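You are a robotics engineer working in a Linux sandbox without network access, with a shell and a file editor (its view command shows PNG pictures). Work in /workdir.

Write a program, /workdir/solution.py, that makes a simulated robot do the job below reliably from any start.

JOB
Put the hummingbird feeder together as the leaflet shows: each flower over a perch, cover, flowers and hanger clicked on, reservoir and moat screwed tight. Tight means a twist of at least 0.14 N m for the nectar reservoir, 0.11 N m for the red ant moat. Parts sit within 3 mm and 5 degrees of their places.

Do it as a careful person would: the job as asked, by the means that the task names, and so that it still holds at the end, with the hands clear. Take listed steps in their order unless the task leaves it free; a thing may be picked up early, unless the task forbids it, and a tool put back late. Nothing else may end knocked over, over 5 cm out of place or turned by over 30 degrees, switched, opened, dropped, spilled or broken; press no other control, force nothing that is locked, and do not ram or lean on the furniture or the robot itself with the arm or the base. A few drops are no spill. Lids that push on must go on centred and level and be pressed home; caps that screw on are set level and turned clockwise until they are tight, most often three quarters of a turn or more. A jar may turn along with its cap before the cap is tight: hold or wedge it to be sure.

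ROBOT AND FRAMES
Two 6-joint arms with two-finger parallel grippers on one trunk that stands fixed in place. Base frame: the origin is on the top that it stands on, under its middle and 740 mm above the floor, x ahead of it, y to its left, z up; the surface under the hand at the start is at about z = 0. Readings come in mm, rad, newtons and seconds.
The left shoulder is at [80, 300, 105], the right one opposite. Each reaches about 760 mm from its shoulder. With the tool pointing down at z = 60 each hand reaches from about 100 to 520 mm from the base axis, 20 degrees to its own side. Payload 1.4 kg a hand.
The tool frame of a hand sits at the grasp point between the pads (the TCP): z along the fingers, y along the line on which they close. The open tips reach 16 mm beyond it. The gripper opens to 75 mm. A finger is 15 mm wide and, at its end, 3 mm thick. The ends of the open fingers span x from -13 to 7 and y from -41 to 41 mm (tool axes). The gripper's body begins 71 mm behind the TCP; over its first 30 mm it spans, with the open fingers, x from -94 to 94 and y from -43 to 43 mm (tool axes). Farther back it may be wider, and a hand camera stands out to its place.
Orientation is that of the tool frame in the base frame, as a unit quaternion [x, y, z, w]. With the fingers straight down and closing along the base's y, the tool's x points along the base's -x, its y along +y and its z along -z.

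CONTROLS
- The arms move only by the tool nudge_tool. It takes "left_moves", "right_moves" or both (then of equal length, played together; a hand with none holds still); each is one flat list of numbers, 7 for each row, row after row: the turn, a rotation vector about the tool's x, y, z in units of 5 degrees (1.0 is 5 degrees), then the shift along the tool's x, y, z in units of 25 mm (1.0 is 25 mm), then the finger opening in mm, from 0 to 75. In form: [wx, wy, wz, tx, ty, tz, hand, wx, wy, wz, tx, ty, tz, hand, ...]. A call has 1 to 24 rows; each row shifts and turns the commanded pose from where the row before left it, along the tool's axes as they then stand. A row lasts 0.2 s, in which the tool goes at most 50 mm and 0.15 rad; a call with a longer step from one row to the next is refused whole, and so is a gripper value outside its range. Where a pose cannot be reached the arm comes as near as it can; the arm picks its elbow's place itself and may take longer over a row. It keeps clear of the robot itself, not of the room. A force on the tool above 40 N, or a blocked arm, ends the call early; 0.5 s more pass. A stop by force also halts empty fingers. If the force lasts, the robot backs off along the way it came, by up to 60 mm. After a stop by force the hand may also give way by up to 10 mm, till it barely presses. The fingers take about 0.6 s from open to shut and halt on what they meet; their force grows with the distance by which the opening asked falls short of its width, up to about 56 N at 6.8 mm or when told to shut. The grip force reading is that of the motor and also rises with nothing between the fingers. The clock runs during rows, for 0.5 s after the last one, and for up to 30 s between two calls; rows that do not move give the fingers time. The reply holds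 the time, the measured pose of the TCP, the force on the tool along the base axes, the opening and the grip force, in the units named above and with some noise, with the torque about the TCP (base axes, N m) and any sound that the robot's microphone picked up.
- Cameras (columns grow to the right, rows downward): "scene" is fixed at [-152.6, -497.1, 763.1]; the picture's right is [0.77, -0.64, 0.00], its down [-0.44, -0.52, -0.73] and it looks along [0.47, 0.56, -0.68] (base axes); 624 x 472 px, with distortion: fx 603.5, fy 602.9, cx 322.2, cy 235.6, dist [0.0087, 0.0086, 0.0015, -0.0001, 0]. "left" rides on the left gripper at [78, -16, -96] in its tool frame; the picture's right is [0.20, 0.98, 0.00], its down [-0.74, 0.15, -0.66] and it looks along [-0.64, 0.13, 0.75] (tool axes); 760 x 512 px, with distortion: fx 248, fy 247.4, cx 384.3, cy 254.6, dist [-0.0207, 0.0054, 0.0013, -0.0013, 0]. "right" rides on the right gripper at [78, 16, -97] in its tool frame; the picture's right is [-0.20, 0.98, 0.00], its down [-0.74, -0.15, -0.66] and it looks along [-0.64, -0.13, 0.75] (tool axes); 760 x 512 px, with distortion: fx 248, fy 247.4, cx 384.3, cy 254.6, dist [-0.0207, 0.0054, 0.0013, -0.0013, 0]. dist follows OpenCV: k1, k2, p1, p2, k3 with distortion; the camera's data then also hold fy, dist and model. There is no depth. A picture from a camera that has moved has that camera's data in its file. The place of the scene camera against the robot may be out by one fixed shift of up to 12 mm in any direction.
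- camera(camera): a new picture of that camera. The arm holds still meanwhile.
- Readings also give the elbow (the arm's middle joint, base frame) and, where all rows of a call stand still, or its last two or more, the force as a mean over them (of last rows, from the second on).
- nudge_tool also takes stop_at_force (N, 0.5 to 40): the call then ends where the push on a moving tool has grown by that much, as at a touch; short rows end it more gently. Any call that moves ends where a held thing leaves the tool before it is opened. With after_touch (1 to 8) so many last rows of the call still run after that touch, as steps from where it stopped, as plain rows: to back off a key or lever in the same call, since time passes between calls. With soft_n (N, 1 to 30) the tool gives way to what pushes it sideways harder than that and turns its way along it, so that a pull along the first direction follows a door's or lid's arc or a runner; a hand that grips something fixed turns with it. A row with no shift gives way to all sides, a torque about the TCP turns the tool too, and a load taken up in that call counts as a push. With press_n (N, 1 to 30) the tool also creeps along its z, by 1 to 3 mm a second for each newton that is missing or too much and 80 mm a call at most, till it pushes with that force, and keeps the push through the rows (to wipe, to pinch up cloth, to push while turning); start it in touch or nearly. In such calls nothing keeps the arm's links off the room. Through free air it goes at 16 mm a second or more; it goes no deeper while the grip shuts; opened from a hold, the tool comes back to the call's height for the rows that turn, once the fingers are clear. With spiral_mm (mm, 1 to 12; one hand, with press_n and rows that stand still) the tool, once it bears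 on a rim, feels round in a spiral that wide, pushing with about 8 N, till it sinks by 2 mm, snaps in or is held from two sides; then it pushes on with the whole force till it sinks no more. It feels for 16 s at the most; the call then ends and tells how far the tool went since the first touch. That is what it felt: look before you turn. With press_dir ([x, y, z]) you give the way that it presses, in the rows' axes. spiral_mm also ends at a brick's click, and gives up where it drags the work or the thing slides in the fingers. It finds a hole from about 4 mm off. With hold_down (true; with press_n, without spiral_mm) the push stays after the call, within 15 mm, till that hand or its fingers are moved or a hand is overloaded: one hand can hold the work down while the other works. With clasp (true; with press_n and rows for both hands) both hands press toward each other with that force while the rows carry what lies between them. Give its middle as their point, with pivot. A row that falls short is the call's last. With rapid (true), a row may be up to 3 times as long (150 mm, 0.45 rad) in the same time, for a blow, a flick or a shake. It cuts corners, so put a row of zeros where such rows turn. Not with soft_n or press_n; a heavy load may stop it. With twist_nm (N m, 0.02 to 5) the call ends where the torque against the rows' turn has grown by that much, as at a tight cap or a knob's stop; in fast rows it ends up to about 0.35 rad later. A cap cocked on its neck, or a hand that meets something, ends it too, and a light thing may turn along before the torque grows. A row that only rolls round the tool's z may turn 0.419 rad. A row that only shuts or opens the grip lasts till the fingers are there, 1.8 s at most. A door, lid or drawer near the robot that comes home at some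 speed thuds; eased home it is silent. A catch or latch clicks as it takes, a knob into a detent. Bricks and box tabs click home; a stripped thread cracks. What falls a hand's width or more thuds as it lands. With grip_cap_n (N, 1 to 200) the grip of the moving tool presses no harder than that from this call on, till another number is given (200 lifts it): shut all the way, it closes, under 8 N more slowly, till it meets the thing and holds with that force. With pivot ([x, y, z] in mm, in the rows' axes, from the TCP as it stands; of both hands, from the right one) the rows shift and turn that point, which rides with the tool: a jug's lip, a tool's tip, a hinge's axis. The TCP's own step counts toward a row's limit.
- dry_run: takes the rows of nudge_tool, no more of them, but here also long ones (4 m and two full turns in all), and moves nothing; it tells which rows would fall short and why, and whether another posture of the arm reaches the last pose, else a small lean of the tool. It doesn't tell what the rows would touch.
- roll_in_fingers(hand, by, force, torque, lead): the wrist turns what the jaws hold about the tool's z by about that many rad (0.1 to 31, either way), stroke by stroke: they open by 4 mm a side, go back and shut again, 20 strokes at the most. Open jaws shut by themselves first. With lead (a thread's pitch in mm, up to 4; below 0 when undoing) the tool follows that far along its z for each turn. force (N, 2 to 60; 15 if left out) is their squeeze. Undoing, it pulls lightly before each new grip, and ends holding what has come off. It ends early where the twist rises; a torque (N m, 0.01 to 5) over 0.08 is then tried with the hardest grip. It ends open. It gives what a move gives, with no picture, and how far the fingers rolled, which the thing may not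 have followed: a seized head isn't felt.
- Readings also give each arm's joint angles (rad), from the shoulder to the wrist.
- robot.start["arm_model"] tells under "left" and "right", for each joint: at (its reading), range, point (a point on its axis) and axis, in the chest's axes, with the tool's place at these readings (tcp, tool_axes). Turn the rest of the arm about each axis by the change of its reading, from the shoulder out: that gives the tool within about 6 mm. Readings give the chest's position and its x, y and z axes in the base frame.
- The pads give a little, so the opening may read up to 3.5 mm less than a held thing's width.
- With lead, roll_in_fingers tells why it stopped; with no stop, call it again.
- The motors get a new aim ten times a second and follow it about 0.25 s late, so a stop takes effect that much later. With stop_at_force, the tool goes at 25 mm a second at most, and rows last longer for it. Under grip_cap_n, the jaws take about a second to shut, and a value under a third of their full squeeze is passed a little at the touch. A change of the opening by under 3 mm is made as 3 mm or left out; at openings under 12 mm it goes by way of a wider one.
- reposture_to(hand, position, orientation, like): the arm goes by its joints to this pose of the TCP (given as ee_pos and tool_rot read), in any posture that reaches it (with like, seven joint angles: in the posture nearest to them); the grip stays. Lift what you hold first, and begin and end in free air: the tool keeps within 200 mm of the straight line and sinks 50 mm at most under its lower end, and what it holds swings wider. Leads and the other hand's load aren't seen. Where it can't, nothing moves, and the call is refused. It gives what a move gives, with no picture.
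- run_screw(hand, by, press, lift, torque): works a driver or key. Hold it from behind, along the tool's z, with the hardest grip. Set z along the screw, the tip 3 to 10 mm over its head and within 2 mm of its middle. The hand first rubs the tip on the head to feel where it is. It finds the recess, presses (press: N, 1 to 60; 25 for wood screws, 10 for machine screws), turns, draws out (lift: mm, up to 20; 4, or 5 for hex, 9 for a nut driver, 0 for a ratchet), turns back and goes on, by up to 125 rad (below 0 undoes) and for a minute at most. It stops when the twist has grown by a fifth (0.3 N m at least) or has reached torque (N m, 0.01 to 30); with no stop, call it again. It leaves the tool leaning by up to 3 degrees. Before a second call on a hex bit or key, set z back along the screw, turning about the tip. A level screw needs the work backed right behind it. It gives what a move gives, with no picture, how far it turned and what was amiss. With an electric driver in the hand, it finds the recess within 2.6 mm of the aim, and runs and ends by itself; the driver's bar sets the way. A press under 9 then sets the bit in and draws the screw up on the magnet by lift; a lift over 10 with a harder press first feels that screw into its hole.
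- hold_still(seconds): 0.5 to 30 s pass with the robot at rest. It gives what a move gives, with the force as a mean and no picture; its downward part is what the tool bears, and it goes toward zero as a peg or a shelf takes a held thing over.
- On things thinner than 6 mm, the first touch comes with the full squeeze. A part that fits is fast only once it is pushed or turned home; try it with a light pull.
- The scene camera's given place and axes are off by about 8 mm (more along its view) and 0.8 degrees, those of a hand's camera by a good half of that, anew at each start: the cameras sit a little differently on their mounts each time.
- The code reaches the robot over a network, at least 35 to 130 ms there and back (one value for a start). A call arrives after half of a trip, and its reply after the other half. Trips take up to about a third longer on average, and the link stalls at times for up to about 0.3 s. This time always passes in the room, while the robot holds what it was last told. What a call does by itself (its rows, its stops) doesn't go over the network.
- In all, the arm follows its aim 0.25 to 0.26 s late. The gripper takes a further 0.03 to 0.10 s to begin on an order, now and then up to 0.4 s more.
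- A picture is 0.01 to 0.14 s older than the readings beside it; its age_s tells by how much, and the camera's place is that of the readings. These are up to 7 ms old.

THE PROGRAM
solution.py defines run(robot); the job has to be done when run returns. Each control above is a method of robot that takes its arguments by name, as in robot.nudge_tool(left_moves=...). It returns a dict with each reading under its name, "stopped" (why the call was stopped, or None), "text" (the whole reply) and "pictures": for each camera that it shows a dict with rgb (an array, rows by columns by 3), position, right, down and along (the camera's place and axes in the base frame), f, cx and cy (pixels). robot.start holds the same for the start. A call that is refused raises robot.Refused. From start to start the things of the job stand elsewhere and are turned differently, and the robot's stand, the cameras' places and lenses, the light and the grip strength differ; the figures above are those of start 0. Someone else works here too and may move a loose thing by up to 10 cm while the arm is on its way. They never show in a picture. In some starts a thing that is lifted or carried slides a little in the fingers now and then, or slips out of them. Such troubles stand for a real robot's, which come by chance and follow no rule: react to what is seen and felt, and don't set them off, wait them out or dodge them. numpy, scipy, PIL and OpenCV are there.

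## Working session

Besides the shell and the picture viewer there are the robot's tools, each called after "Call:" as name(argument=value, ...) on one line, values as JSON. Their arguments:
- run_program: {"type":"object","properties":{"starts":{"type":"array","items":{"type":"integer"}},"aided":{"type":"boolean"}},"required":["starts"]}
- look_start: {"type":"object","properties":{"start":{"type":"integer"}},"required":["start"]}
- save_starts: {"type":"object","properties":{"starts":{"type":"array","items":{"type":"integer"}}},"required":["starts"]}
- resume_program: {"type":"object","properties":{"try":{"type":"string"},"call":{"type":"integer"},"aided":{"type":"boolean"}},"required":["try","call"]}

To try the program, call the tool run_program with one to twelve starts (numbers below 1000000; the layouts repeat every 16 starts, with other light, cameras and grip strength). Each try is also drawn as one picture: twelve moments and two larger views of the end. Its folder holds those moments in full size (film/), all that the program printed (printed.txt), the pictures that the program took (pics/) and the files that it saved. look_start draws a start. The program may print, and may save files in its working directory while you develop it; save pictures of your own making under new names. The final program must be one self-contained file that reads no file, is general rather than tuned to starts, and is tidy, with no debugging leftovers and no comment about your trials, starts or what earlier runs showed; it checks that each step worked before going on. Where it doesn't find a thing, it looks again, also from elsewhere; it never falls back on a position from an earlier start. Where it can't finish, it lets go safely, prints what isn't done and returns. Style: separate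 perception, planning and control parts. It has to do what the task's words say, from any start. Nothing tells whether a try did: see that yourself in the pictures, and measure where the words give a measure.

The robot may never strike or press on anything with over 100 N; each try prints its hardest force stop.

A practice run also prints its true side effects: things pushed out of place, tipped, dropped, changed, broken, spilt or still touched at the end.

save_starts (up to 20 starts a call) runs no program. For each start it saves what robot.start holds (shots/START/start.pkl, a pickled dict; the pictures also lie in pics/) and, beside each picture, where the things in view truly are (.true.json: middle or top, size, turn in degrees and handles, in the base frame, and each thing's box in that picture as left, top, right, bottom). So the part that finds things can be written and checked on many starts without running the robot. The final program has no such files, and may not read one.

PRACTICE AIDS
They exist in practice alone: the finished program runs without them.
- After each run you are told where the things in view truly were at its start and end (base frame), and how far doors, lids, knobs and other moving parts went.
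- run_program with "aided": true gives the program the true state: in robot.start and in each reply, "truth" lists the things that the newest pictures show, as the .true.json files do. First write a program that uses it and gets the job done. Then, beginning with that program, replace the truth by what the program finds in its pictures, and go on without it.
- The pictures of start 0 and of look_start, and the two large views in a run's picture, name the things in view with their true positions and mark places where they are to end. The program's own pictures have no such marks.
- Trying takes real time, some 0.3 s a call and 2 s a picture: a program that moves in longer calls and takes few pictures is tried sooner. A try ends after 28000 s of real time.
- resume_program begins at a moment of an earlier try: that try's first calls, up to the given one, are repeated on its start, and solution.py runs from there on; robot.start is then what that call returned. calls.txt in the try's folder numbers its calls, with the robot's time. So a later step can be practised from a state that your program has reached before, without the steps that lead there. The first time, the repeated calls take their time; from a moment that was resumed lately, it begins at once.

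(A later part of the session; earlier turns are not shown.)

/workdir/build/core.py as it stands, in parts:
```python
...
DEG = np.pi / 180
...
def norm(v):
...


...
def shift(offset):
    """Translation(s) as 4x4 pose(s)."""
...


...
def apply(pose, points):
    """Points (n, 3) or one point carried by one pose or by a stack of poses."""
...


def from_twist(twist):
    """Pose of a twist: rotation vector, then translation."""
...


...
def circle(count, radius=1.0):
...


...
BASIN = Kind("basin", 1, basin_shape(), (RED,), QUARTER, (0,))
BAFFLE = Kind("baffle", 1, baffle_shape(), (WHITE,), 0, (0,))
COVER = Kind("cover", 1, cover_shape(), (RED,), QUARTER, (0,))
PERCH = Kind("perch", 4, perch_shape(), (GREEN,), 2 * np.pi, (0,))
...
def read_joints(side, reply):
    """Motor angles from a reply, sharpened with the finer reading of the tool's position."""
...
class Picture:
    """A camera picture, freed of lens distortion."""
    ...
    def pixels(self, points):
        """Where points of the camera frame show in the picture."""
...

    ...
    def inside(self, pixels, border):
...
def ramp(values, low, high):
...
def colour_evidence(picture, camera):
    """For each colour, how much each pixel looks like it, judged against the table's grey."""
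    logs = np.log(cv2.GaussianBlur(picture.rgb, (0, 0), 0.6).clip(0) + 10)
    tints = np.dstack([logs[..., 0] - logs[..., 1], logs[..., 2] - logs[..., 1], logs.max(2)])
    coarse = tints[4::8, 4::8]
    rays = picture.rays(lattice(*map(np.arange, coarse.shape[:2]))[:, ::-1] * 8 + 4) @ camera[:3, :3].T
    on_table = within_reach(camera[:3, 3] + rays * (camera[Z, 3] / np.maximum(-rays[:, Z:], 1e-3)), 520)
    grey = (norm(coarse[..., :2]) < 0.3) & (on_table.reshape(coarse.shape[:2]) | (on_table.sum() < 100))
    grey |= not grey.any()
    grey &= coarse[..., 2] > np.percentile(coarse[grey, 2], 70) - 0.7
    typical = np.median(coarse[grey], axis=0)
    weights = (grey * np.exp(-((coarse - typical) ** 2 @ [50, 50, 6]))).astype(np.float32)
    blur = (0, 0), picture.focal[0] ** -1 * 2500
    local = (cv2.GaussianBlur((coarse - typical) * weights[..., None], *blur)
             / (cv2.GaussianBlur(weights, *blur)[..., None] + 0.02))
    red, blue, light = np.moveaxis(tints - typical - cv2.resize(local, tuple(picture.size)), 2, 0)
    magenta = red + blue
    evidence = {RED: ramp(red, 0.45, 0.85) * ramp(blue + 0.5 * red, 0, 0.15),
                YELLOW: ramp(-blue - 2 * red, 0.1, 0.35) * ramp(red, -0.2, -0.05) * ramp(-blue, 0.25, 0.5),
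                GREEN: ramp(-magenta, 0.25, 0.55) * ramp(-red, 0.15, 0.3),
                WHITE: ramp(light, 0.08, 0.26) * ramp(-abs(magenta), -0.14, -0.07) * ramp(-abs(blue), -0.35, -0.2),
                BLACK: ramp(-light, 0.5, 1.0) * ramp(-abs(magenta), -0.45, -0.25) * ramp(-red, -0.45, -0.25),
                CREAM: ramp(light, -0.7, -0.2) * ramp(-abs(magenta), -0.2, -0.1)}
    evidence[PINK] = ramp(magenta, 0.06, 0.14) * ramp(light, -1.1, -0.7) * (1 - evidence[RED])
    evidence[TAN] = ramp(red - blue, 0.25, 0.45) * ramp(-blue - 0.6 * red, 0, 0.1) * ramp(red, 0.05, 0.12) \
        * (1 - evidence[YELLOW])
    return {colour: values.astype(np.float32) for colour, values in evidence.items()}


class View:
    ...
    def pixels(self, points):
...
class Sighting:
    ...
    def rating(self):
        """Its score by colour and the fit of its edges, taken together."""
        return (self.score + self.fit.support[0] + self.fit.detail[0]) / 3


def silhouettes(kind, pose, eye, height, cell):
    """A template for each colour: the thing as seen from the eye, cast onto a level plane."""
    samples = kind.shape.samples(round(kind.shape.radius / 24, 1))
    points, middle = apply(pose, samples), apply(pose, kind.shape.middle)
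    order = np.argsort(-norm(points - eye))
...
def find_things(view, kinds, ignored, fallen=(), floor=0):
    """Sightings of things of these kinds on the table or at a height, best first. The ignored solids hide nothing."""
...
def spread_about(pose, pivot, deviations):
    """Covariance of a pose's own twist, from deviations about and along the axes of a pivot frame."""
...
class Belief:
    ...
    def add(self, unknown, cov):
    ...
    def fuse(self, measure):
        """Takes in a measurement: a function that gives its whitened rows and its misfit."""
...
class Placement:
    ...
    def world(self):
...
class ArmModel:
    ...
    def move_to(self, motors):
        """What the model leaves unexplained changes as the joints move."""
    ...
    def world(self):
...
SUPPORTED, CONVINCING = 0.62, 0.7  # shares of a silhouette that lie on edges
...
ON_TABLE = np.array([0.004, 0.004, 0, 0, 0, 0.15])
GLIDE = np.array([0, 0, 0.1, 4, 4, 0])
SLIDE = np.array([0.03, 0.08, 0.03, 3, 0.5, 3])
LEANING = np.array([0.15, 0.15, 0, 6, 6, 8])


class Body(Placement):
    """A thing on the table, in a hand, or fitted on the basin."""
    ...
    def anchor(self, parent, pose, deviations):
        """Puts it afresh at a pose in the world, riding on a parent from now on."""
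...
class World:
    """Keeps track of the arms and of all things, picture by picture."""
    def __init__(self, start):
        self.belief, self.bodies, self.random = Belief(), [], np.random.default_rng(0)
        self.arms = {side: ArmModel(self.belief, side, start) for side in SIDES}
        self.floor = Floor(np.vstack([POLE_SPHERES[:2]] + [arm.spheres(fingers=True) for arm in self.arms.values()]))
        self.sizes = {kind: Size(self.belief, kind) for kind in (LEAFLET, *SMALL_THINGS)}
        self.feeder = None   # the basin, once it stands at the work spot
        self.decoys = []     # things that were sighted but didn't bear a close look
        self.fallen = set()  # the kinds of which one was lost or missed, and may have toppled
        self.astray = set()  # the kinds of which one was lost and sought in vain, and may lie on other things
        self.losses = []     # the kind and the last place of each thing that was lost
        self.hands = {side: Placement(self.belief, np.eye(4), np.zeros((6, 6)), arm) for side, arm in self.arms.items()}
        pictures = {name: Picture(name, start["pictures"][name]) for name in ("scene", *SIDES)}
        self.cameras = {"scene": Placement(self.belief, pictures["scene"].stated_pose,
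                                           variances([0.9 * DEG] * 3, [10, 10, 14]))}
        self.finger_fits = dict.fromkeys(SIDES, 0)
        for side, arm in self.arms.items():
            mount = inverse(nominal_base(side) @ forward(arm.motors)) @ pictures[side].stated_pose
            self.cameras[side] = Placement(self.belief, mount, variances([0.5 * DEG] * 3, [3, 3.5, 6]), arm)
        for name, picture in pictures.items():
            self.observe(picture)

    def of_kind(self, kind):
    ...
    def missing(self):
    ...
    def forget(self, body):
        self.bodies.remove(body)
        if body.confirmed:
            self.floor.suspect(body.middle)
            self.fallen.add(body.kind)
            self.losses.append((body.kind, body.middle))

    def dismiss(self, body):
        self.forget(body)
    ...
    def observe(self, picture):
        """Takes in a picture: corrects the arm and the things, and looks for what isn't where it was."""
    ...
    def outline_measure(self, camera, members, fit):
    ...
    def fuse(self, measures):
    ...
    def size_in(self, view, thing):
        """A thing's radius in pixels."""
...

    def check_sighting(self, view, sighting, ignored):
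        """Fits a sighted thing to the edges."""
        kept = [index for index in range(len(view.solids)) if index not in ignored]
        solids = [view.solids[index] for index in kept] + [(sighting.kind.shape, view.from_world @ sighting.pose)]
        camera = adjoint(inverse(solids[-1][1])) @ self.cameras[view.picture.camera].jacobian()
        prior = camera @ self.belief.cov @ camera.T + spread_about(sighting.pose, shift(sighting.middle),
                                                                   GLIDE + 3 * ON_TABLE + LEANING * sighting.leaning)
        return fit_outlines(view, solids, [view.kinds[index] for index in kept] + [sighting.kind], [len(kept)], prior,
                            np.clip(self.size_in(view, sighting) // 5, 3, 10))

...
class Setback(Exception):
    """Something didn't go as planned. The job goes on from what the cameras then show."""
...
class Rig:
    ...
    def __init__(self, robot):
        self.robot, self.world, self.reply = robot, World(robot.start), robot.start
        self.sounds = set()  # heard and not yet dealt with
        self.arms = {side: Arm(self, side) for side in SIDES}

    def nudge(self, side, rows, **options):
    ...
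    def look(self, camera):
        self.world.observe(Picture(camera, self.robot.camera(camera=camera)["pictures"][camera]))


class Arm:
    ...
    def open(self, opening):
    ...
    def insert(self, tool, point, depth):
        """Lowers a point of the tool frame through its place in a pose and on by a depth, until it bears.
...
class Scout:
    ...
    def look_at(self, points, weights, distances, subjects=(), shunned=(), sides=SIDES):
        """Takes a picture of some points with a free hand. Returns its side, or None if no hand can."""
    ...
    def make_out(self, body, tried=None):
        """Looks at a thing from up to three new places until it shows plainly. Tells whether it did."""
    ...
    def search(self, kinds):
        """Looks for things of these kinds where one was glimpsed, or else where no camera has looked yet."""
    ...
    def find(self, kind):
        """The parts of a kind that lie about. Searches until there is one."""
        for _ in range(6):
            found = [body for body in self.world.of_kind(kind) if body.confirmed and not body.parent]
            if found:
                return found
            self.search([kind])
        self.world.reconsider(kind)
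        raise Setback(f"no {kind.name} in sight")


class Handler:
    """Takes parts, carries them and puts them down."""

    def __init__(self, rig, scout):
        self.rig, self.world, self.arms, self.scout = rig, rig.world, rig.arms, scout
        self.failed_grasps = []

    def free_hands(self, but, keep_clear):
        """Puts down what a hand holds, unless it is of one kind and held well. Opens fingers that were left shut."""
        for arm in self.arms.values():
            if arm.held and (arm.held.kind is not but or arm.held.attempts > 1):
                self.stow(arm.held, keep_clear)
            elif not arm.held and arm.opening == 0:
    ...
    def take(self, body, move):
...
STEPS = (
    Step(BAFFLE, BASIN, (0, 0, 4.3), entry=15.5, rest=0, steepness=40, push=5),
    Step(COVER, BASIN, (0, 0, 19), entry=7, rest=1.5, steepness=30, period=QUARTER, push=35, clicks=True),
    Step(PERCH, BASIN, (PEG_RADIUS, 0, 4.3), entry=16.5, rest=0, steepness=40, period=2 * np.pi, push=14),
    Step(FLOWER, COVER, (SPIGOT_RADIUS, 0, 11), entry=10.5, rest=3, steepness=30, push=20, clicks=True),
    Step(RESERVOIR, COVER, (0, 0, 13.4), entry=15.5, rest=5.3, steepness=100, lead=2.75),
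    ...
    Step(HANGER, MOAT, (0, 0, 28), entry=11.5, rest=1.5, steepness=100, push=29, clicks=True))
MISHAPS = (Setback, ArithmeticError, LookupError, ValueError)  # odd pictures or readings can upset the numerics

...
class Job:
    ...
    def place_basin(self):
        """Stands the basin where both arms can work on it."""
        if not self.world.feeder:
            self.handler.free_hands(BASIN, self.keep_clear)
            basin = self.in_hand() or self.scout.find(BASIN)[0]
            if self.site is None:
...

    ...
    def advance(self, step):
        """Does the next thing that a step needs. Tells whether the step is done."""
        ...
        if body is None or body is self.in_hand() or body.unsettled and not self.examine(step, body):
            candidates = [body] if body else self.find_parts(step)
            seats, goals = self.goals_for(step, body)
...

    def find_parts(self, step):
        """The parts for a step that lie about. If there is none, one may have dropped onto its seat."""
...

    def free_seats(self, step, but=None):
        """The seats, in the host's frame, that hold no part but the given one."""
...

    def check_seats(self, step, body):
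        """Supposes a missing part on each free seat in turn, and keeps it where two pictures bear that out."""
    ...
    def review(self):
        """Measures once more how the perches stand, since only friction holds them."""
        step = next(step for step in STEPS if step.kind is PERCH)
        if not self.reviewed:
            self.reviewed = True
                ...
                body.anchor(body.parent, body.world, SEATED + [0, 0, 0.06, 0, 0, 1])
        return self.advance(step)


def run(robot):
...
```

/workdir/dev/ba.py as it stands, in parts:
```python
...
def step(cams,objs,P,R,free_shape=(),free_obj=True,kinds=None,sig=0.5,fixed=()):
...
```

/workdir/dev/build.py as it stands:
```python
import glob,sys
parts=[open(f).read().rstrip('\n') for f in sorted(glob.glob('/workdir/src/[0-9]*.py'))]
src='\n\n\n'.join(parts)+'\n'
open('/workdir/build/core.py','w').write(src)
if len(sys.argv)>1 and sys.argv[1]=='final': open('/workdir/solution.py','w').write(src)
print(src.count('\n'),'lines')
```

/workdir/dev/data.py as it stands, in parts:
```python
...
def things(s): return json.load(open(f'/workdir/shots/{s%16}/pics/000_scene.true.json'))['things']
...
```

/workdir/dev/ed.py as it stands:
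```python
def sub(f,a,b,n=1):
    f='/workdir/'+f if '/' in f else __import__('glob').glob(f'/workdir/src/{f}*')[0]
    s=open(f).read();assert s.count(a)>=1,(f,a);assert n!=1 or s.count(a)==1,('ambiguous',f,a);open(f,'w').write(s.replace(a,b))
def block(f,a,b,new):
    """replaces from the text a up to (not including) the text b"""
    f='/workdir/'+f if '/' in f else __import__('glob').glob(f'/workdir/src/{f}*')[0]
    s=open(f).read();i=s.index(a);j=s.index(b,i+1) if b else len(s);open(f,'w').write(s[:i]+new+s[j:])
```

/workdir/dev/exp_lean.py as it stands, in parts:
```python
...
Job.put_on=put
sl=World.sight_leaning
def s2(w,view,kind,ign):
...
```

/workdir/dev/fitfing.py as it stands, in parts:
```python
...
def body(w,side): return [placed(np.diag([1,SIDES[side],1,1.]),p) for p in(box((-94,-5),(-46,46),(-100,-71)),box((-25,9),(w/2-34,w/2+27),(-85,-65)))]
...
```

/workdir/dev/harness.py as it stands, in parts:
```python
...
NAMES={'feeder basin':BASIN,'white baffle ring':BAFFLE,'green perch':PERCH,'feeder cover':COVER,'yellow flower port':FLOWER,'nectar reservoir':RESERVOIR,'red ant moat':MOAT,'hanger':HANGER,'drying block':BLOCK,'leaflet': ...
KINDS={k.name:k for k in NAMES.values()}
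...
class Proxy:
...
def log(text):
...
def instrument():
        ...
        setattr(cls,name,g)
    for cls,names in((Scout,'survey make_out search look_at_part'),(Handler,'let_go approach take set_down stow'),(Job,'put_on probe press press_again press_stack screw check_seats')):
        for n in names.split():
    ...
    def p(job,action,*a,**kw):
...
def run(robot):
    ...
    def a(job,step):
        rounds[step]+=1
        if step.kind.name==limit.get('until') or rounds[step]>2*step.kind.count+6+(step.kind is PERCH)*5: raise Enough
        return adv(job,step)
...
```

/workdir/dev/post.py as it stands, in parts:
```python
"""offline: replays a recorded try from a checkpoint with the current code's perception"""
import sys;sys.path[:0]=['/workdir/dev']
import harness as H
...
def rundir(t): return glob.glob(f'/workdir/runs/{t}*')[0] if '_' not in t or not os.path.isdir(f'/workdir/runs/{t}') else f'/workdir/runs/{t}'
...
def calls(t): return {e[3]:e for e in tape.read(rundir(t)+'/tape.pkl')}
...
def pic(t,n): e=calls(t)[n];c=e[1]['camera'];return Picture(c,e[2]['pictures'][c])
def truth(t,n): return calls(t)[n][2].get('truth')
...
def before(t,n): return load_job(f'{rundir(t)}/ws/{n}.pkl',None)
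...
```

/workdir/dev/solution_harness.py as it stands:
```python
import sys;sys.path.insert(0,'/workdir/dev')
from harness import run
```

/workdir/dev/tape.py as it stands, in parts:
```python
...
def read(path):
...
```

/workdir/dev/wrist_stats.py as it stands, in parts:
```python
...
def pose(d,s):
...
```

```bash
cd /workdir; rm -r src; cp -r /tmp/src090 src; python3 - <<'E'
import sys;sys.path.insert(0,'/workdir/dev')
from ed import *
sub('45','''    grey &= coarse[..., 2] > np.percentile''','''    grey |= not grey.any()
    grey &= coarse[..., 2] > np.percentile''')
sub('55','''SLIDE = np.array([0.03, 0.08, 0.03, 3, 0.5, 3])
''','''SLIDE = np.array([0.03, 0.08, 0.03, 3, 0.5, 3])
LEANING = np.array([0.15, 0.15, 0.1, 10, 10, 8])
''')
sub('55','''        self.fallen = set()  # the kinds of which one was lost or missed, and may have toppled
''','''        self.fallen = set()  # the kinds of which one was lost or missed, and may have toppled
        self.losses = []     # the kind and the last place of each thing that was lost
''')
sub('55','''            self.fallen.add(body.kind)

    def dismiss''','''            self.fallen.add(body.kind)
            self.losses.append((body.kind, body.middle))

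    def dismiss''')
sub('55','''    def check_sighting(self, view, sighting, ignored):''','''    def check_sighting(self, view, sighting, ignored, deviations=GLIDE + 3 * ON_TABLE):''')
sub('55','''spread_about(sighting.pose, shift(sighting.middle),
                                                                   GLIDE + 3 * ON_TABLE)
''','''spread_about(sighting.pose, shift(sighting.middle), deviations)
''')
open('/workdir/src/55_world.py','a').write('''
    # Finding a part that has fallen onto other things

    def tilt_sighting(self, view, sighting, ignored):
        """Fits a sighted part from tilts and distances round its pose, then round the best of these."""
        for narrowing in (1, 0.4):
            start, middle = sighting.pose, sighting.middle
            for twist in self.random.normal(size=(20, 6)) * narrowing * [0.25, 0.25, 0.2, 2, 2, 2]:
                depth = (middle - view.eye) / norm(middle - view.eye) * self.random.normal() * narrowing * 14
                trial = replace(sighting, pose=shift(middle + depth) @ from_twist(twist) @ shift(-middle) @ start)
                trial.fit = self.check_sighting(view, trial, ignored, LEANING)
                trial.pose = view.camera @ trial.fit.poses[0]
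                if (trial.rating > sighting.rating and trial.fit.extent[0] > 25
                        and apply(trial.pose, trial.kind.shape.vertices)[:, Z].min() > -6):
                    sighting.pose, sighting.fit = trial.pose, trial.fit

    def find_leaning(self, picture, kind, place):
        """A missing part that shows near a place at any height and tilt, or None."""
        view = self.view(picture)
        ignored = [index for index, body in enumerate(view.bodies) if not body.confirmed]
        twins = [view.pixels(body.middle) for body in self.of_kind(kind) if body.confirmed]
        sightings = [sighting for floor in (10, 30) for sighting in find_things(view, [kind], ignored, [kind], floor)
                     if norm((sighting.middle - place)[:2]) < 150
                     and all(norm(view.pixels(sighting.middle) - twin) > self.size_in(view, sighting) for twin in twins)]
        for sighting in sightings:
            sighting.fit = self.check_sighting(view, sighting, ignored, LEANING)
        sightings = sorted(sightings, key=lambda sighting: -sighting.rating)[:3]
        for sighting in sightings:
            self.tilt_sighting(view, sighting, ignored)
        return sightings
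''')
E
python3 dev/build.py; awk 'length>120' build/core.py
cat > dev/lean_off.py <<'E'
from post import *
import re
def cases(run):
    out=[];cur=None
    for l in open(rundir(run)+'/log.txt'):
        n=int(l.split()[0]) if l.split()[0].isdigit() else None
        m=re.search(r'EXP drop (\w+)',l)
        if m and 'PRINT' in l: cur=(KINDS[m[1]],n,[]);out.append(cur)
        elif cur and 'take(' in l and cur[0].name in l: cur=None
        elif cur and ' LOOK ' in l and 'scene' not in l: cur[2].append(n)
    return out
def test(run,most=6,only=None):
  for kind,n0,ns in cases(run):
    if only and n0 not in only: continue
    k=0;res=[]
    for n in ns:
        T=[t for t in truth(run,n) or [] if NAMES[t['name']] is kind]
        if not T: continue
        w=before(run,n);w.losses=getattr(w,'losses',[]);p=pic(run,n)
        if kind.count==1:
            for b in w.of_kind(kind): w.bodies.remove(b)
        known=[b.middle for b in w.of_kind(kind) if b.confirmed]
        t=max(T,key=lambda t:min([norm(np.array(t['centre'])-m) for m in known]+[999]));c=np.array(t['centre'])
        if kind.count>1 and min([norm(c-m) for m in known]+[999])<15: continue
        v=w.view(p);d=norm(c-v.eye);u=v.pixels(c)
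        if d>360 or not p.inside(u,30) or u[1]>235: continue
        w.observe(p)
        if kind.count==1:
            for b in w.of_kind(kind): b.confirmed=False
        F=[t_['centre'] for t_ in truth(run,n) if NAMES[t_['name']] is BASIN];off=w.feeder.middle-F[0] if F else 0
        t0=time.time();ss=w.find_leaning(p,kind,c)
        ss=sorted(ss,key=lambda s:-s.rating) if isinstance(ss,list) else [ss] if ss else []
        print(run,n0,kind.name,f"T{c}t{t['tilt']} #{n} d{d:.0f} {time.time()-t0:.0f}s",' '.join(f"e{norm(s.middle-c-off):.0f} t{np.arccos(s.pose[2,2].clip(-1,1))/DEG:.0f} c{s.score:.2f} s{s.fit.support[0]:.2f} d{s.fit.detail[0]:.2f} x{s.fit.extent[0]:.0f};" for s in ss[:2]),flush=True)
        k+=1
        if k>=most: break
if __name__=='__main__':
    for r in sys.argv[2:]: test(r,int(sys.argv[1]))
E
cd dev; export OMP_NUM_THREADS=1; (python3 lean_off.py 4 092_start229 092_start231 > /tmp/a.txt 2>&1 & python3 lean_off.py 3 092_start233 092_start237 > /tmp/b.txt 2>&1; wait); cat /tmp/a.txt /tmp/b.txt | sed 's/092_start//'
```

```text
3276 lines
                     and all(norm(view.pixels(sighting.middle) - twin) > self.size_in(view, sighting) for twin in twins)]
229 54 baffle T[289.  27.  27.]t23 #56 d205 7s e2 t22 c0.71 s1.00 d0.98 x295; e1 t22 c0.71 s1.00 d0.98 x287;
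229 54 baffle T[289.  27.  27.]t23 #67 d266 6s e2 t23 c0.74 s1.00 d0.97 x248; e3 t23 c0.74 s1.00 d0.96 x245;
229 54 baffle T[289.  27.  27.]t23 #69 d151 5s e1 t21 c0.56 s0.72 d0.75 x211; e33 t12 c0.55 s0.39 d0.39 x229;
229 54 baffle T[289.  27.  27.]t23 #72 d180 5s e77 t5 c0.58 s0.61 d0.63 x94; e77 t5 c0.51 s0.58 d0.60 x95;
231 53 baffle T[278.  17.  23.]t17 #55 d302 4s e6 t16 c0.70 s0.95 d0.94 x184; e5 t16 c0.70 s0.94 d0.93 x172;
231 53 baffle T[278.  17.  23.]t17 #67 d167 7s e12 t13 c0.76 s0.53 d0.50 x187; e10 t14 c0.76 s0.59 d0.44 x172;
231 53 baffle T[278.  17.  23.]t17 #69 d165 0s 
231 53 baffle T[278.  17.  23.]t17 #72 d150 7s e1 t17 c0.54 s0.91 d0.70 x229; e2 t16 c0.54 s0.88 d0.70 x230;
231 111 baffle T[286. -32.  23.]t16 #115 d299 5s e3 t14 c0.48 s0.91 d0.88 x164; e8 t13 c0.49 s0.88 d0.88 x152;
231 111 baffle T[286. -32.  23.]t16 #117 d337 5s e10 t14 c0.48 s0.94 d0.91 x161; e7 t16 c0.49 s0.90 d0.88 x165;
231 111 baffle T[286. -32.  23.]t16 #121 d240 5s e1 t16 c0.48 s0.74 d0.73 x209; e31 t9 c0.49 s0.70 d0.67 x90;
231 111 baffle T[286. -32.  23.]t16 #123 d284 5s e1 t16 c0.48 s0.81 d0.78 x204; e2 t15 c0.49 s0.79 d0.77 x205;
231 178 cover T[237. -93.  39.]t2 #180 d268 8s e1 t2 c0.85 s0.97 d0.91 x162; e1 t2 c0.80 s0.97 d0.91 x161;
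231 178 cover T[237. -93.  39.]t2 #182 d324 9s e74 t8 c0.60 s0.44 d0.37 x137; e47 t26 c0.84 s0.23 d0.30 x83;
231 178 cover T[237. -93.  39.]t2 #184 d291 8s e1 t2 c0.85 s0.96 d0.89 x160; e21 t0 c0.84 s0.96 d0.90 x161;
231 178 cover T[237. -93.  39.]t2 #186 d158 8s e2 t2 c0.61 s0.93 d0.90 x101; e2 t2 c0.50 s0.93 d0.66 x100;
231 250 cover T[309. -16.  38.]t6 #258 d232 6s e2 t6 c0.96 s0.97 d0.74 x127; e2 t6 c0.74 s0.98 d0.87 x127;
231 250 cover T[309. -16.  38.]t6 #260 d205 6s e2 t6 c0.86 s0.94 d0.82 x106; e2 t6 c0.74 s0.94 d0.64 x109;
231 250 cover T[309. -16.  38.]t6 #262 d235 7s e0 t7 c0.89 s0.98 d0.84 x116; e0 t6 c0.77 s0.98 d0.69 x117;
231 250 cover T[309. -16.  38.]t6 #264 d236 10s e1 t6 c0.79 s0.98 d0.71 x109; e3 t4 c0.64 s0.88 d0.64 x110;
233 60 baffle T[339.  83.  27.]t23 #63 d276 5s e1 t23 c0.73 s1.00 d0.98 x214; e2 t23 c0.69 s1.00 d0.97 x218;
233 60 baffle T[339.  83.  27.]t23 #65 d250 7s e2 t23 c0.80 s1.00 d0.98 x288; e2 t23 c0.66 s1.00 d0.98 x286;
233 60 baffle T[339.  83.  27.]t23 #71 d358 6s e3 t24 c0.63 s1.00 d0.97 x239; e2 t24 c0.62 s1.00 d0.97 x257;
233 97 baffle T[277.  62.  32.]t5 #99 d239 5s e2 t5 c0.85 s1.00 d0.98 x233; e2 t6 c0.85 s1.00 d0.98 x234;
233 97 baffle T[277.  62.  32.]t5 #101 d198 5s e1 t4 c0.84 s0.99 d0.97 x304; e1 t4 c0.81 s0.99 d0.97 x305;
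233 97 baffle T[277.  62.  32.]t5 #105 d345 6s e2 t5 c0.71 s0.92 d0.90 x215; e2 t5 c0.71 s0.89 d0.88 x216;
233 159 cover T[273. 162.  29.]t12 #163 d336 7s e5 t6 c0.76 s0.56 d0.49 x135; e75 t0 c0.74 s0.48 d0.37 x142;
233 159 cover T[273. 162.  29.]t12 #175 d190 5s e29 t7 c0.68 s0.76 d0.31 x105; e13 t4 c0.76 s0.62 d0.36 x125;
233 159 cover T[273. 162.  29.]t12 #177 d257 8s e49 t9 c0.68 s0.49 d0.32 x131; e20 t2 c0.72 s0.40 d0.34 x133;
233 195 cover T[308.  22.  36.]t8 #199 d243 6s e2 t8 c0.73 s0.98 d0.89 x138; e17 t3 c0.79 s0.68 d0.35 x112;
233 195 cover T[308.  22.  36.]t8 #203 d216 6s e2 t8 c0.67 s0.93 d0.82 x145; e31 t14 c0.79 s0.60 d0.26 x112;
233 195 cover T[308.  22.  36.]t8 #206 d176 9s e2 t8 c0.60 s1.00 d0.87 x132; e29 t8 c0.78 s0.57 d0.30 x128;
237 51 baffle T[338.   8.  35.]t9 #53 d223 6s e2 t9 c0.91 s0.99 d0.96 x289; e1 t9 c0.59 s0.99 d0.95 x290;
237 51 baffle T[338.   8.  35.]t9 #55 d297 3s e5 t9 c0.81 s0.99 d0.92 x169; e30 t17 c0.50 s0.37 d0.33 x175;
237 51 baffle T[338.   8.  35.]t9 #57 d269 4s e3 t9 c0.83 s0.96 d0.87 x222; e64 t0 c0.52 s0.46 d0.48 x98;
237 85 baffle T[254.  68.  35.]t0 #87 d212 4s e2 t2 c0.92 s1.00 d0.97 x293; e2 t2 c0.80 s1.00 d0.97 x292;
237 85 baffle T[254.  68.  35.]t0 #89 d194 8s e1 t1 c0.79 s0.89 d0.80 x256; e1 t1 c0.79 s0.92 d0.75 x252;
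237 85 baffle T[254.  68.  35.]t0 #91 d288 4s e4 t0 c0.64 s0.97 d0.90 x124; e1 t1 c0.57 s0.97 d0.90 x122;
237 146 cover T[328. -15.  39.]t2 #148 d239 9s e2 t3 c0.77 s0.99 d0.84 x146; e1 t2 c0.80 s0.98 d0.79 x147;
237 146 cover T[328. -15.  39.]t2 #150 d275 5s e1 t3 c0.80 s0.98 d0.63 x102; e1 t2 c0.79 s0.98 d0.64 x98;
237 146 cover T[328. -15.  39.]t2 #152 d292 9s e3 t2 c0.74 s0.88 d0.82 x155; e3 t2 c0.81 s0.91 d0.70 x157;
237 180 cover T[301. -29.  39.]t2 #182 d248 9s e0 t2 c0.76 s0.97 d0.89 x148; e0 t2 c0.75 s0.97 d0.90 x145;
237 180 cover T[301. -29.  39.]t2 #184 d262 9s e1 t2 c0.72 s0.97 d0.92 x148; e2 t2 c0.76 s0.90 d0.73 x156;
237 180 cover T[301. -29.  39.]t2 #186 d299 9s e2 t2 c0.74 s0.99 d0.95 x147; e2 t2 c0.68 s0.99 d0.94 x146;
```

```bash
cd /workdir; python3 - <<'E'
import sys;sys.path.insert(0,'/workdir/dev')
from ed import *
block('55','''    # Finding a part that has fallen onto other things''','','''    # Finding a part that has fallen onto other things

    def find_leaning(self, picture, kind, place):
        """Takes in a missing part if it shows near a place, at any height and tilt. Returns it or None."""
        view = self.view(picture)
        ignored = [index for index, body in enumerate(view.bodies) if not body.confirmed]
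        twins = [view.pixels(body.middle) for body in self.of_kind(kind) if body.confirmed]
        sightings = [found for floor in (10, 30) for found in find_things(view, [kind], ignored, [kind], floor)
                     if norm((found.middle - place)[:2]) < 150
                     and all(norm(view.pixels(found.middle) - twin) > self.size_in(view, found) for twin in twins)]
        for sighting in sightings:
            sighting.fit = self.check_sighting(view, sighting, ignored, LEANING)
        best = max((self.tilt_sighting(view, sighting, ignored)
                    for sighting in sorted(sightings, key=lambda sighting: -sighting.rating)[:3]),
                   key=lambda sighting: sighting.likeness, default=None)
        if best is None or best.likeness < CONVINCING:
            return None
        self.bodies = [body for body in self.bodies if body.confirmed or body.kind is not kind]
        body = Body(self.belief, kind)
        body.anchor(None, best.pose, 3 * LEANING)
        body.confirmed = True
        self.bodies.append(body)
        self.fuse([self.outline_measure(self.cameras[picture.camera], [body], best.fit)])
        return body

    def tilt_sighting(self, view, best, ignored):
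        """Fits a sighted part from tilts and distances round its pose, then round the best of these."""
        for narrowing in (1, 0.4):
            start, middle = best.pose, best.middle
            for twist in self.random.normal(size=(20, 6)) * narrowing * [0.25, 0.25, 0.2, 2, 2, 2]:
                depth = (middle - view.eye) / norm(middle - view.eye) * self.random.normal() * narrowing * 14
                trial = replace(best, pose=shift(middle + depth) @ from_twist(twist) @ shift(-middle) @ start)
                trial.fit = self.check_sighting(view, trial, ignored, LEANING)
                trial.pose = view.camera @ trial.fit.poses[0]
                if trial.likeness > best.likeness and apply(trial.pose, trial.kind.shape.vertices)[:, Z].min() > -6:
                    best = trial
        return best
''')
sub('45','''        return (self.score + self.fit.support[0] + self.fit.detail[0]) / 3
''','''        return (self.score + self.fit.support[0] + self.fit.detail[0]) / 3

    @property
    def likeness(self):
        """The fit of its edges alone. A few points of an outline prove little."""
        return (self.fit.support[0] + self.fit.detail[0]) / 2 * ramp(self.fit.extent[0], 0, 30)
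''')
sub('70','''        self.sounds = set()  # heard and not yet dealt with
''','''        self.sounds = set()  # heard and not yet dealt with
        self.picture = None  # the newest one
''')
sub('70','''        self.world.observe(Picture(camera, self.robot.camera(camera=camera)["pictures"][camera]))
''','''        self.picture = Picture(camera, self.robot.camera(camera=camera)["pictures"][camera])
        self.world.observe(self.picture)
''')
sub('80','''        raise Setback(f"no {kind.name} in sight")
''','''        raise Setback(f"no {kind.name} in sight")

    def retrace(self, kind):
        """Looks closely round the last places where such a part was lost, since it may lie on other things."""
        for place in reversed([place for lost, place in self.world.losses if lost is kind][-3:]):
            spots, tried = np.c_[place[:2] + 40 * circle(6), np.full(6, 20)], []
            while len(tried) < 4 and kind in self.world.missing():
                side = self.look_at(spots, np.ones(6), (190, 340), shunned=tried)
                if side is None or kind not in self.world.missing():
                    break
                tried.append(self.world.cameras[side].world[:3, 3])
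                body = self.world.find_leaning(self.rig.picture, kind, place)
                if body and not self.make_out(body, tried[-1:]) and body in self.world.bodies:
                    self.world.bodies.remove(body)
''')
sub('80','''MISHAPS = (''','''STEP_FOR = {step.kind: step for step in STEPS}
MISHAPS = (''')
sub('80','self.scout.find(BASIN)[0]','self.find_parts(BASIN)[0]')
sub('80','self.find_parts(step)','self.find_parts(step.kind)')
block('80','''    def find_parts(self''','''    def free_seats''','''    def find_parts(self, kind):
        """The parts of a kind that lie about. If there is none, one may have dropped on its seat or on other things."""
        try:
            return self.scout.find(kind)
        except Setback:
            if kind in STEP_FOR:
                self.check_seats(STEP_FOR[kind], Body(self.world.belief, kind))
            self.scout.retrace(kind)
            raise

''')
sub('80','''        step = next(step for step in STEPS if step.kind is PERCH)
        if not self.reviewed''','''        if not self.reviewed''')
sub('80','''        return self.advance(step)

''','''        return self.advance(STEP_FOR[PERCH])

''')
s=open('dev/exp_lean.py').read();i=s.index('sl=World')
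s=s[:i]+'''fl=World.find_leaning
def s2(w,picture,kind,place):
    t=time.process_time();b=fl(w,picture,kind,place)
    T=[(t_['centre'],t_['tilt']) for t_ in px.last.get('truth') or [] if NAMES[t_['name']] is kind and norm(np.array(t_['centre'][:2])-place[:2])<170]
    log(f"LEAN {kind.name} {time.process_time()-t:.0f}s near {place.round()} "+(f"{b.middle.round()}t{np.arccos(b.world[2,2].clip(-1,1))/DEG:.0f}" if b else 'none')+f' T{T}')
    return b
World.find_leaning=s2
job.run()
'''
open('dev/exp_lean.py','w').write(s)
sub('dev/harness.py',"(Scout,'survey make_out search look_at_part')","(Scout,'survey make_out search look_at_part retrace')")
sub('dev/harness.py',"2*step.kind.count+6+","2*step.kind.count+9+")
E
python3 dev/build.py; awk 'length>120' build/core.py; grep -n "self.bodies = \|\.bodies" build/core.py | grep -v "for \|in self\|in world" | head -30
dev/pp <<'E'
from lean_off import *
for run,n,kind in (('092_start229',56,BAFFLE),('092_start237',148,COVER)):
    w=before(run,n);w.losses=[];p=pic(run,n);w.observe(p);t=[t for t in truth(run,n) if NAMES[t['name']] is kind][0]
    b=w.find_leaning(p,kind,np.array(t['centre']));print(t['centre'],b.middle,[x.kind.name for x in w.bodies if not x.confirmed],w.missing())
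    e=calls(run)[n+1][2]
    for side,m in w.arms.items(): m.move_to(read_joints(side,e))
    w.observe(pic(run,n+2)) if calls(run)[n+2][0]=='camera' else None;print(b.seen,b.middle,b in w.bodies)
E
echo '{"setbacks":24,"exp":"exp_lean.py","drops":{"baffle":[1,[15,95],5],"cover":[1,[10,110],5],"perch":[1,[45,110],25],"flower":[1,[30,110],5],"reservoir":[1,[30,100],10],"moat":[1,[70,130],-70],"hanger":[1,[60,120],-100]}}' > dev/limit.json; cp dev/solution_harness.py solution.py
```

```text
3306 lines
1251:        self.belief, self.bodies, self.random = Belief(), [], np.random.default_rng(0)
1287:        self.bodies.remove(body)
1382:        camera, hand, index = self.cameras[side], self.hands[side], len(view.bodies) + list(SIDES).index(side)
1575:                self.bodies.append(Body(self.belief, LEAFLET))
1576:                self.bodies[-1].anchor(None, sighting.pose, ON_TABLE + [0, 0, 0.06, 80, 80, 0])
1577:                self.fuse([self.bearing_measure(view, self.bodies[-1], sighting, 0.5)])
1631:        self.bodies.append(Body(self.belief, sighting.kind))
1632:        self.bodies[-1].absent = True
1633:        return self.bodies[-1]
1656:        self.bodies.append(body)
2268:        bench = Bench(world, side, body or world.of_kind(kind)[0], fixed=world.bodies)
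2742:                    self.world.bodies.remove(body)
3050:            self.world.bodies.append(body)
3057:                    self.world.bodies.remove(body)
[289.0, 27.0, 27.0] [281.9  26.   28.8] [] []
False [281.9  26.   28.8] True
[328.0, -15.0, 39.0] [322.7 -12.5  39.1] [] [Kind(name='flower', count=4, shape=<core.Shape object at 0x7ff915231e00>, colours=(2,), period=0, tilts=(0,), bands=(), toppled=(71, 180), tipping=(105,))]
True [323.6 -12.3  38.6] True
```

Call:
run_program(starts=[226,228,234,236], aided=true)

```text
start 226: the program ran to its end; ended at 3634 s after 1026 calls; force stops 0; side effects: none; picture: runs/093_start226/film.png
truly, at the start (base frame, mm): feeder basin middle [314.0, -204.0, 13.0], turned -180.0 degrees; white baffle ring middle [157.0, -186.0, 9.0], turned -79.0 degrees; green perch middle [139.0, 99.0, 10.0], turned -38.0 degrees; green perch middle [451.0, 212.0, 10.0], turned 80.0 degrees; green perch middle [81.0, -445.0, 10.0], turned 22.0 degrees; feeder cover middle [406.0, 51.0, 15.0], turned -97.0 degrees; yellow flower port middle [159.0, -83.0, 11.0], turned -35.0 degrees; yellow flower port middle [274.0, -363.0, 11.0], turned 137.0 degrees; yellow flower port middle [253.0, -100.0, 11.0], turned -9.0 degrees; yellow flower port middle [176.0, -308.0, 11.0], turned -62.0 degrees; nectar reservoir middle [327.0, -576.0, 29.0], turned -34.0 degrees; red ant moat middle [449.0, -163.0, 20.0], turned 38.0 degrees; hanger middle [329.0, -76.0, 8.0], turned 2.0 degrees; drying block middle [410.0, -350.0, 13.0], turned -90.0 degrees; leaflet middle [614.0, -180.0, 133.0], turned -90.0 degrees
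truly, at the end (base frame, mm): feeder basin middle [294.0, 63.0, 13.0], turned 90.0 degrees; white baffle ring middle [295.0, 63.0, 13.0], turned -54.0 degrees; green perch middle [364.0, 132.0, 14.0], turned 45.0 degrees; green perch middle [363.0, -6.0, 14.0], turned -45.0 degrees; feeder cover middle [294.0, 63.0, 34.0], turned -180.0 degrees; yellow flower port middle [159.0, -83.0, 11.0], turned -35.0 degrees; yellow flower port middle [274.0, -363.0, 11.0], turned 137.0 degrees; yellow flower port middle [253.0, -100.0, 11.0], turned -9.0 degrees; yellow flower port middle [176.0, -308.0, 11.0], turned -62.0 degrees; nectar reservoir middle [327.0, -576.0, 29.0], turned -34.0 degrees; red ant moat middle [449.0, -163.0, 20.0], turned 38.0 degrees; hanger middle [329.0, -76.0, 8.0], turned 2.0 degrees; drying block middle [410.0, -350.0, 13.0], turned -90.0 degrees; leaflet middle [614.0, -180.0, 133.0], turned -90.0 degrees
[94] EXP drop baffle d81. [117] no baffle in sight. [153] EXP drop cover d74. [176] no cover in sight. [220] EXP drop perch d86. [394] no perch in sight. [405] the perch isn't where it was. [466] no perch in sight. [511] no perch in sight. [562] no perch in sight. [607] no perch in sight. [618] the perch didn't show plainly. [662] no perch in sight. [706] no perch in sight. [756] no perch in sight. [814] no perch in sight. [865] no perch in sight. [910] no perch in sight. [960] no perch in sight. [1024] no perch in sight. [1024] Giving up: no perch in sight. Not done: perch, flower, reservoir, moat, hanger. 
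calls 1026 pics 398 clock 3634 real 3425 cpu 1633

start 228: the program ran to its end; ended at 2234 s after 912 calls; force stops 0; side effects: none; picture: runs/093_start228/film.png
truly, at the start (base frame, mm): feeder basin middle [422.0, 68.0, 13.0], turned 2.0 degrees; white baffle ring middle [205.0, 199.0, 9.0], turned 176.0 degrees; green perch middle [248.0, 330.0, 10.0], turned -98.0 degrees; green perch middle [287.0, 492.0, 10.0], turned 3.0 degrees; green perch middle [432.0, -394.0, 10.0], turned -50.0 degrees; green perch middle [332.0, -291.0, 10.0], turned 117.0 degrees; feeder cover middle [588.0, 364.0, 15.0], turned -161.0 degrees; yellow flower port middle [443.0, -237.0, 11.0], turned -141.0 degrees; yellow flower port middle [477.0, -54.0, 11.0], turned -85.0 degrees; yellow flower port middle [139.0, -88.0, 11.0], turned -62.0 degrees; yellow flower port middle [323.0, -113.0, 11.0], turned 134.0 degrees; nectar reservoir middle [234.0, 2.0, 29.0], turned 16.0 degrees; red ant moat middle [357.0, -216.0, 20.0], turned -20.0 degrees; hanger middle [281.0, 121.0, 8.0], turned -105.0 degrees; drying block middle [460.0, -150.0, 13.0], turned -90.0 degrees; leaflet middle [660.0, 25.0, 133.0], turned -91.0 degrees
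truly, at the end (base frame, mm): feeder basin middle [257.0, -1.0, 13.0], turned -95.0 degrees; green perch middle [320.0, -75.0, 14.0], turned -50.0 degrees; green perch middle [194.0, 74.0, 14.0], turned 130.0 degrees; green perch middle [331.0, 63.0, 14.0], turned 40.0 degrees; green perch middle [183.0, -64.0, 14.0], turned -140.0 degrees; feeder cover middle [257.0, -1.0, 34.0], turned -95.0 degrees; yellow flower port middle [219.0, -32.0, 41.0], turned -33.0 degrees; yellow flower port middle [294.0, 31.0, 41.0], turned 46.0 degrees; yellow flower port middle [225.0, 37.0, 42.0], turned 173.0 degrees; yellow flower port middle [289.0, -38.0, 42.0], turned 11.0 degrees; nectar reservoir middle [257.0, -1.0, 107.0], turned 124.0 degrees; red ant moat middle [257.0, -1.0, 189.0], turned -96.0 degrees; hanger middle [257.0, -1.0, 229.0], turned 87.0 degrees; drying block middle [460.0, -150.0, 13.0], turned -90.0 degrees
[74] EXP drop baffle d36. [100] no baffle in sight. [141] EXP drop cover d12. [158] no cover in sight. [231] EXP drop perch d98. [360] EXP drop flower d55. [477] EXP drop reservoir d61. [629] EXP drop moat d72. [656] no moat in sight. [813] EXP drop hanger d73. [910] The feeder is put together. 
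calls 912 pics 198 clock 2234 real 2211 cpu 512

start 234: the program ran to its end; ended at 3476 s after 1070 calls; force stops 0; side effects: none; picture: runs/093_start234/film.png
truly, at the start (base frame, mm): feeder basin middle [240.0, 62.0, 13.0], turned 75.0 degrees; white baffle ring middle [218.0, 221.0, 9.0], turned -111.0 degrees; green perch middle [231.0, 385.0, 10.0], turned 123.0 degrees; green perch middle [35.0, 125.0, 10.0], turned -9.0 degrees; green perch middle [99.0, 50.0, 10.0], turned 2.0 degrees; green perch middle [508.0, -284.0, 10.0], turned -134.0 degrees; feeder cover middle [414.0, 318.0, 15.0], turned -1.0 degrees; yellow flower port middle [406.0, -5.0, 11.0], turned -14.0 degrees; yellow flower port middle [325.0, -392.0, 11.0], turned 78.0 degrees; yellow flower port middle [227.0, -83.0, 11.0], turned -159.0 degrees; yellow flower port middle [189.0, -332.0, 11.0], turned -126.0 degrees; nectar reservoir middle [460.0, 110.0, 29.0], turned 167.0 degrees; red ant moat middle [297.0, -271.0, 20.0], turned -36.0 degrees; hanger middle [284.0, -166.0, 8.0], turned 142.0 degrees; drying block middle [410.0, -150.0, 13.0], turned -90.0 degrees; leaflet middle [614.0, 20.0, 133.0], turned -90.0 degrees
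truly, at the end (base frame, mm): feeder basin middle [277.0, 38.0, 13.0], turned 91.0 degrees; white baffle ring middle [278.0, 37.0, 13.0], turned 84.0 degrees; green perch middle [345.0, 108.0, 14.0], turned 46.0 degrees; green perch middle [347.0, -30.0, 14.0], turned -44.0 degrees; green perch middle [107.0, 118.0, 14.0], turned -141.0 degrees; green perch middle [107.0, 141.0, 15.0], turned -100.0 degrees; feeder cover middle [277.0, 38.0, 34.0], turned 91.0 degrees; yellow flower port middle [406.0, -5.0, 11.0], turned -14.0 degrees; yellow flower port middle [325.0, -392.0, 11.0], turned 78.0 degrees; yellow flower port middle [227.0, -83.0, 11.0], turned -159.0 degrees; yellow flower port middle [189.0, -332.0, 11.0], turned -126.0 degrees; nectar reservoir middle [460.0, 110.0, 29.0], turned 167.0 degrees; red ant moat middle [297.0, -271.0, 20.0], turned -36.0 degrees; hanger middle [284.0, -166.0, 8.0], turned 142.0 degrees; drying block middle [410.0, -150.0, 13.0], turned -90.0 degrees
[51] EXP drop baffle d35. [78] no baffle in sight. [79] the right arm has no clear path. [112] the cover didn't show plainly. [122] EXP drop cover d75. [145] no cover in sight. [189] EXP drop perch d67. [245] the perch didn't show plainly. [348] no perch in sight. [403] no perch in sight. [459] no perch in sight. [520] no perch in sight. [582] no perch in sight. [638] no perch in sight. [690] no perch in sight. [748] no perch in sight. [799] no perch in sight. [852] no perch in sight. [904] no perch in sight. [953] no perch in sight. [1013] no perch in sight. [1067] no perch in sight. [1067] Giving up: no perch in sight. Not done: perch, flower, reservoir, moat, hanger. 
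calls 1070 pics 441 clock 3476 real 3198 cpu 1453

start 236: the program ran to its end; ended at 2369 s after 961 calls; force stops 0; side effects: none; picture: runs/093_start236/film.png
truly, at the start (base frame, mm): feeder basin middle [425.0, -122.0, 13.0], turned -86.0 degrees; white baffle ring middle [173.0, 80.0, 9.0], turned -18.0 degrees; green perch middle [182.0, -45.0, 10.0], turned 74.0 degrees; green perch middle [225.0, 292.0, 10.0], turned -60.0 degrees; green perch middle [142.0, -346.0, 10.0], turned -75.0 degrees; green perch middle [342.0, -545.0, 10.0], turned 38.0 degrees; feeder cover middle [403.0, 150.0, 15.0], turned -58.0 degrees; yellow flower port middle [299.0, -223.0, 11.0], turned -8.0 degrees; yellow flower port middle [272.0, -332.0, 11.0], turned -93.0 degrees; yellow flower port middle [241.0, -255.0, 11.0], turned -164.0 degrees; yellow flower port middle [208.0, -360.0, 11.0], turned -136.0 degrees; nectar reservoir middle [415.0, -357.0, 29.0], turned -115.0 degrees; red ant moat middle [601.0, -412.0, 20.0], turned 47.0 degrees; hanger middle [244.0, -150.0, 8.0], turned 7.0 degrees; drying block middle [394.0, -274.0, 13.0], turned -116.0 degrees; leaflet middle [664.0, -130.0, 133.0], turned -90.0 degrees
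truly, at the end (base frame, mm): feeder basin middle [306.0, -4.0, 13.0], turned -177.0 degrees; white baffle ring middle [306.0, -4.0, 13.0], turned 170.0 degrees; green perch middle [370.0, 69.0, 14.0], turned 48.0 degrees; green perch middle [379.0, -68.0, 14.0], turned -42.0 degrees; green perch middle [241.0, -77.0, 14.0], turned -132.0 degrees; green perch middle [233.0, 61.0, 14.0], turned 138.0 degrees; feeder cover middle [306.0, -4.0, 34.0], turned -177.0 degrees; yellow flower port middle [273.0, -40.0, 41.0], turned 44.0 degrees; yellow flower port middle [342.0, -36.0, 41.0], turned 47.0 degrees; yellow flower port middle [339.0, 33.0, 42.0], turned -141.0 degrees; yellow flower port middle [269.0, 29.0, 42.0], turned -90.0 degrees; nectar reservoir middle [306.0, -4.0, 107.0], turned -168.0 degrees; red ant moat middle [306.0, -4.0, 189.0], turned 80.0 degrees; hanger middle [306.0, -4.0, 229.0], turned -13.0 degrees; drying block middle [394.0, -274.0, 13.0], turned -116.0 degrees; leaflet middle [664.0, -130.0, 133.0], turned -90.0 degrees
[57] EXP drop baffle d67. [80] no baffle in sight. [116] EXP drop cover d33. [141] no cover in sight. [184] EXP drop perch d99. [360] EXP drop flower d37. [411] the flower wouldn't go onto its seat. [432] the flower or the feeder has shifted. [509] no way to move the flower. [533] the flower didn't show plainly. [572] EXP drop reservoir d48. [722] EXP drop moat d106. [876] EXP drop hanger d92. [887] the hanger lies otherwise than was thought. [958] The feeder is put together. 
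calls 961 pics 208 clock 2369 real 2361 cpu 539
```

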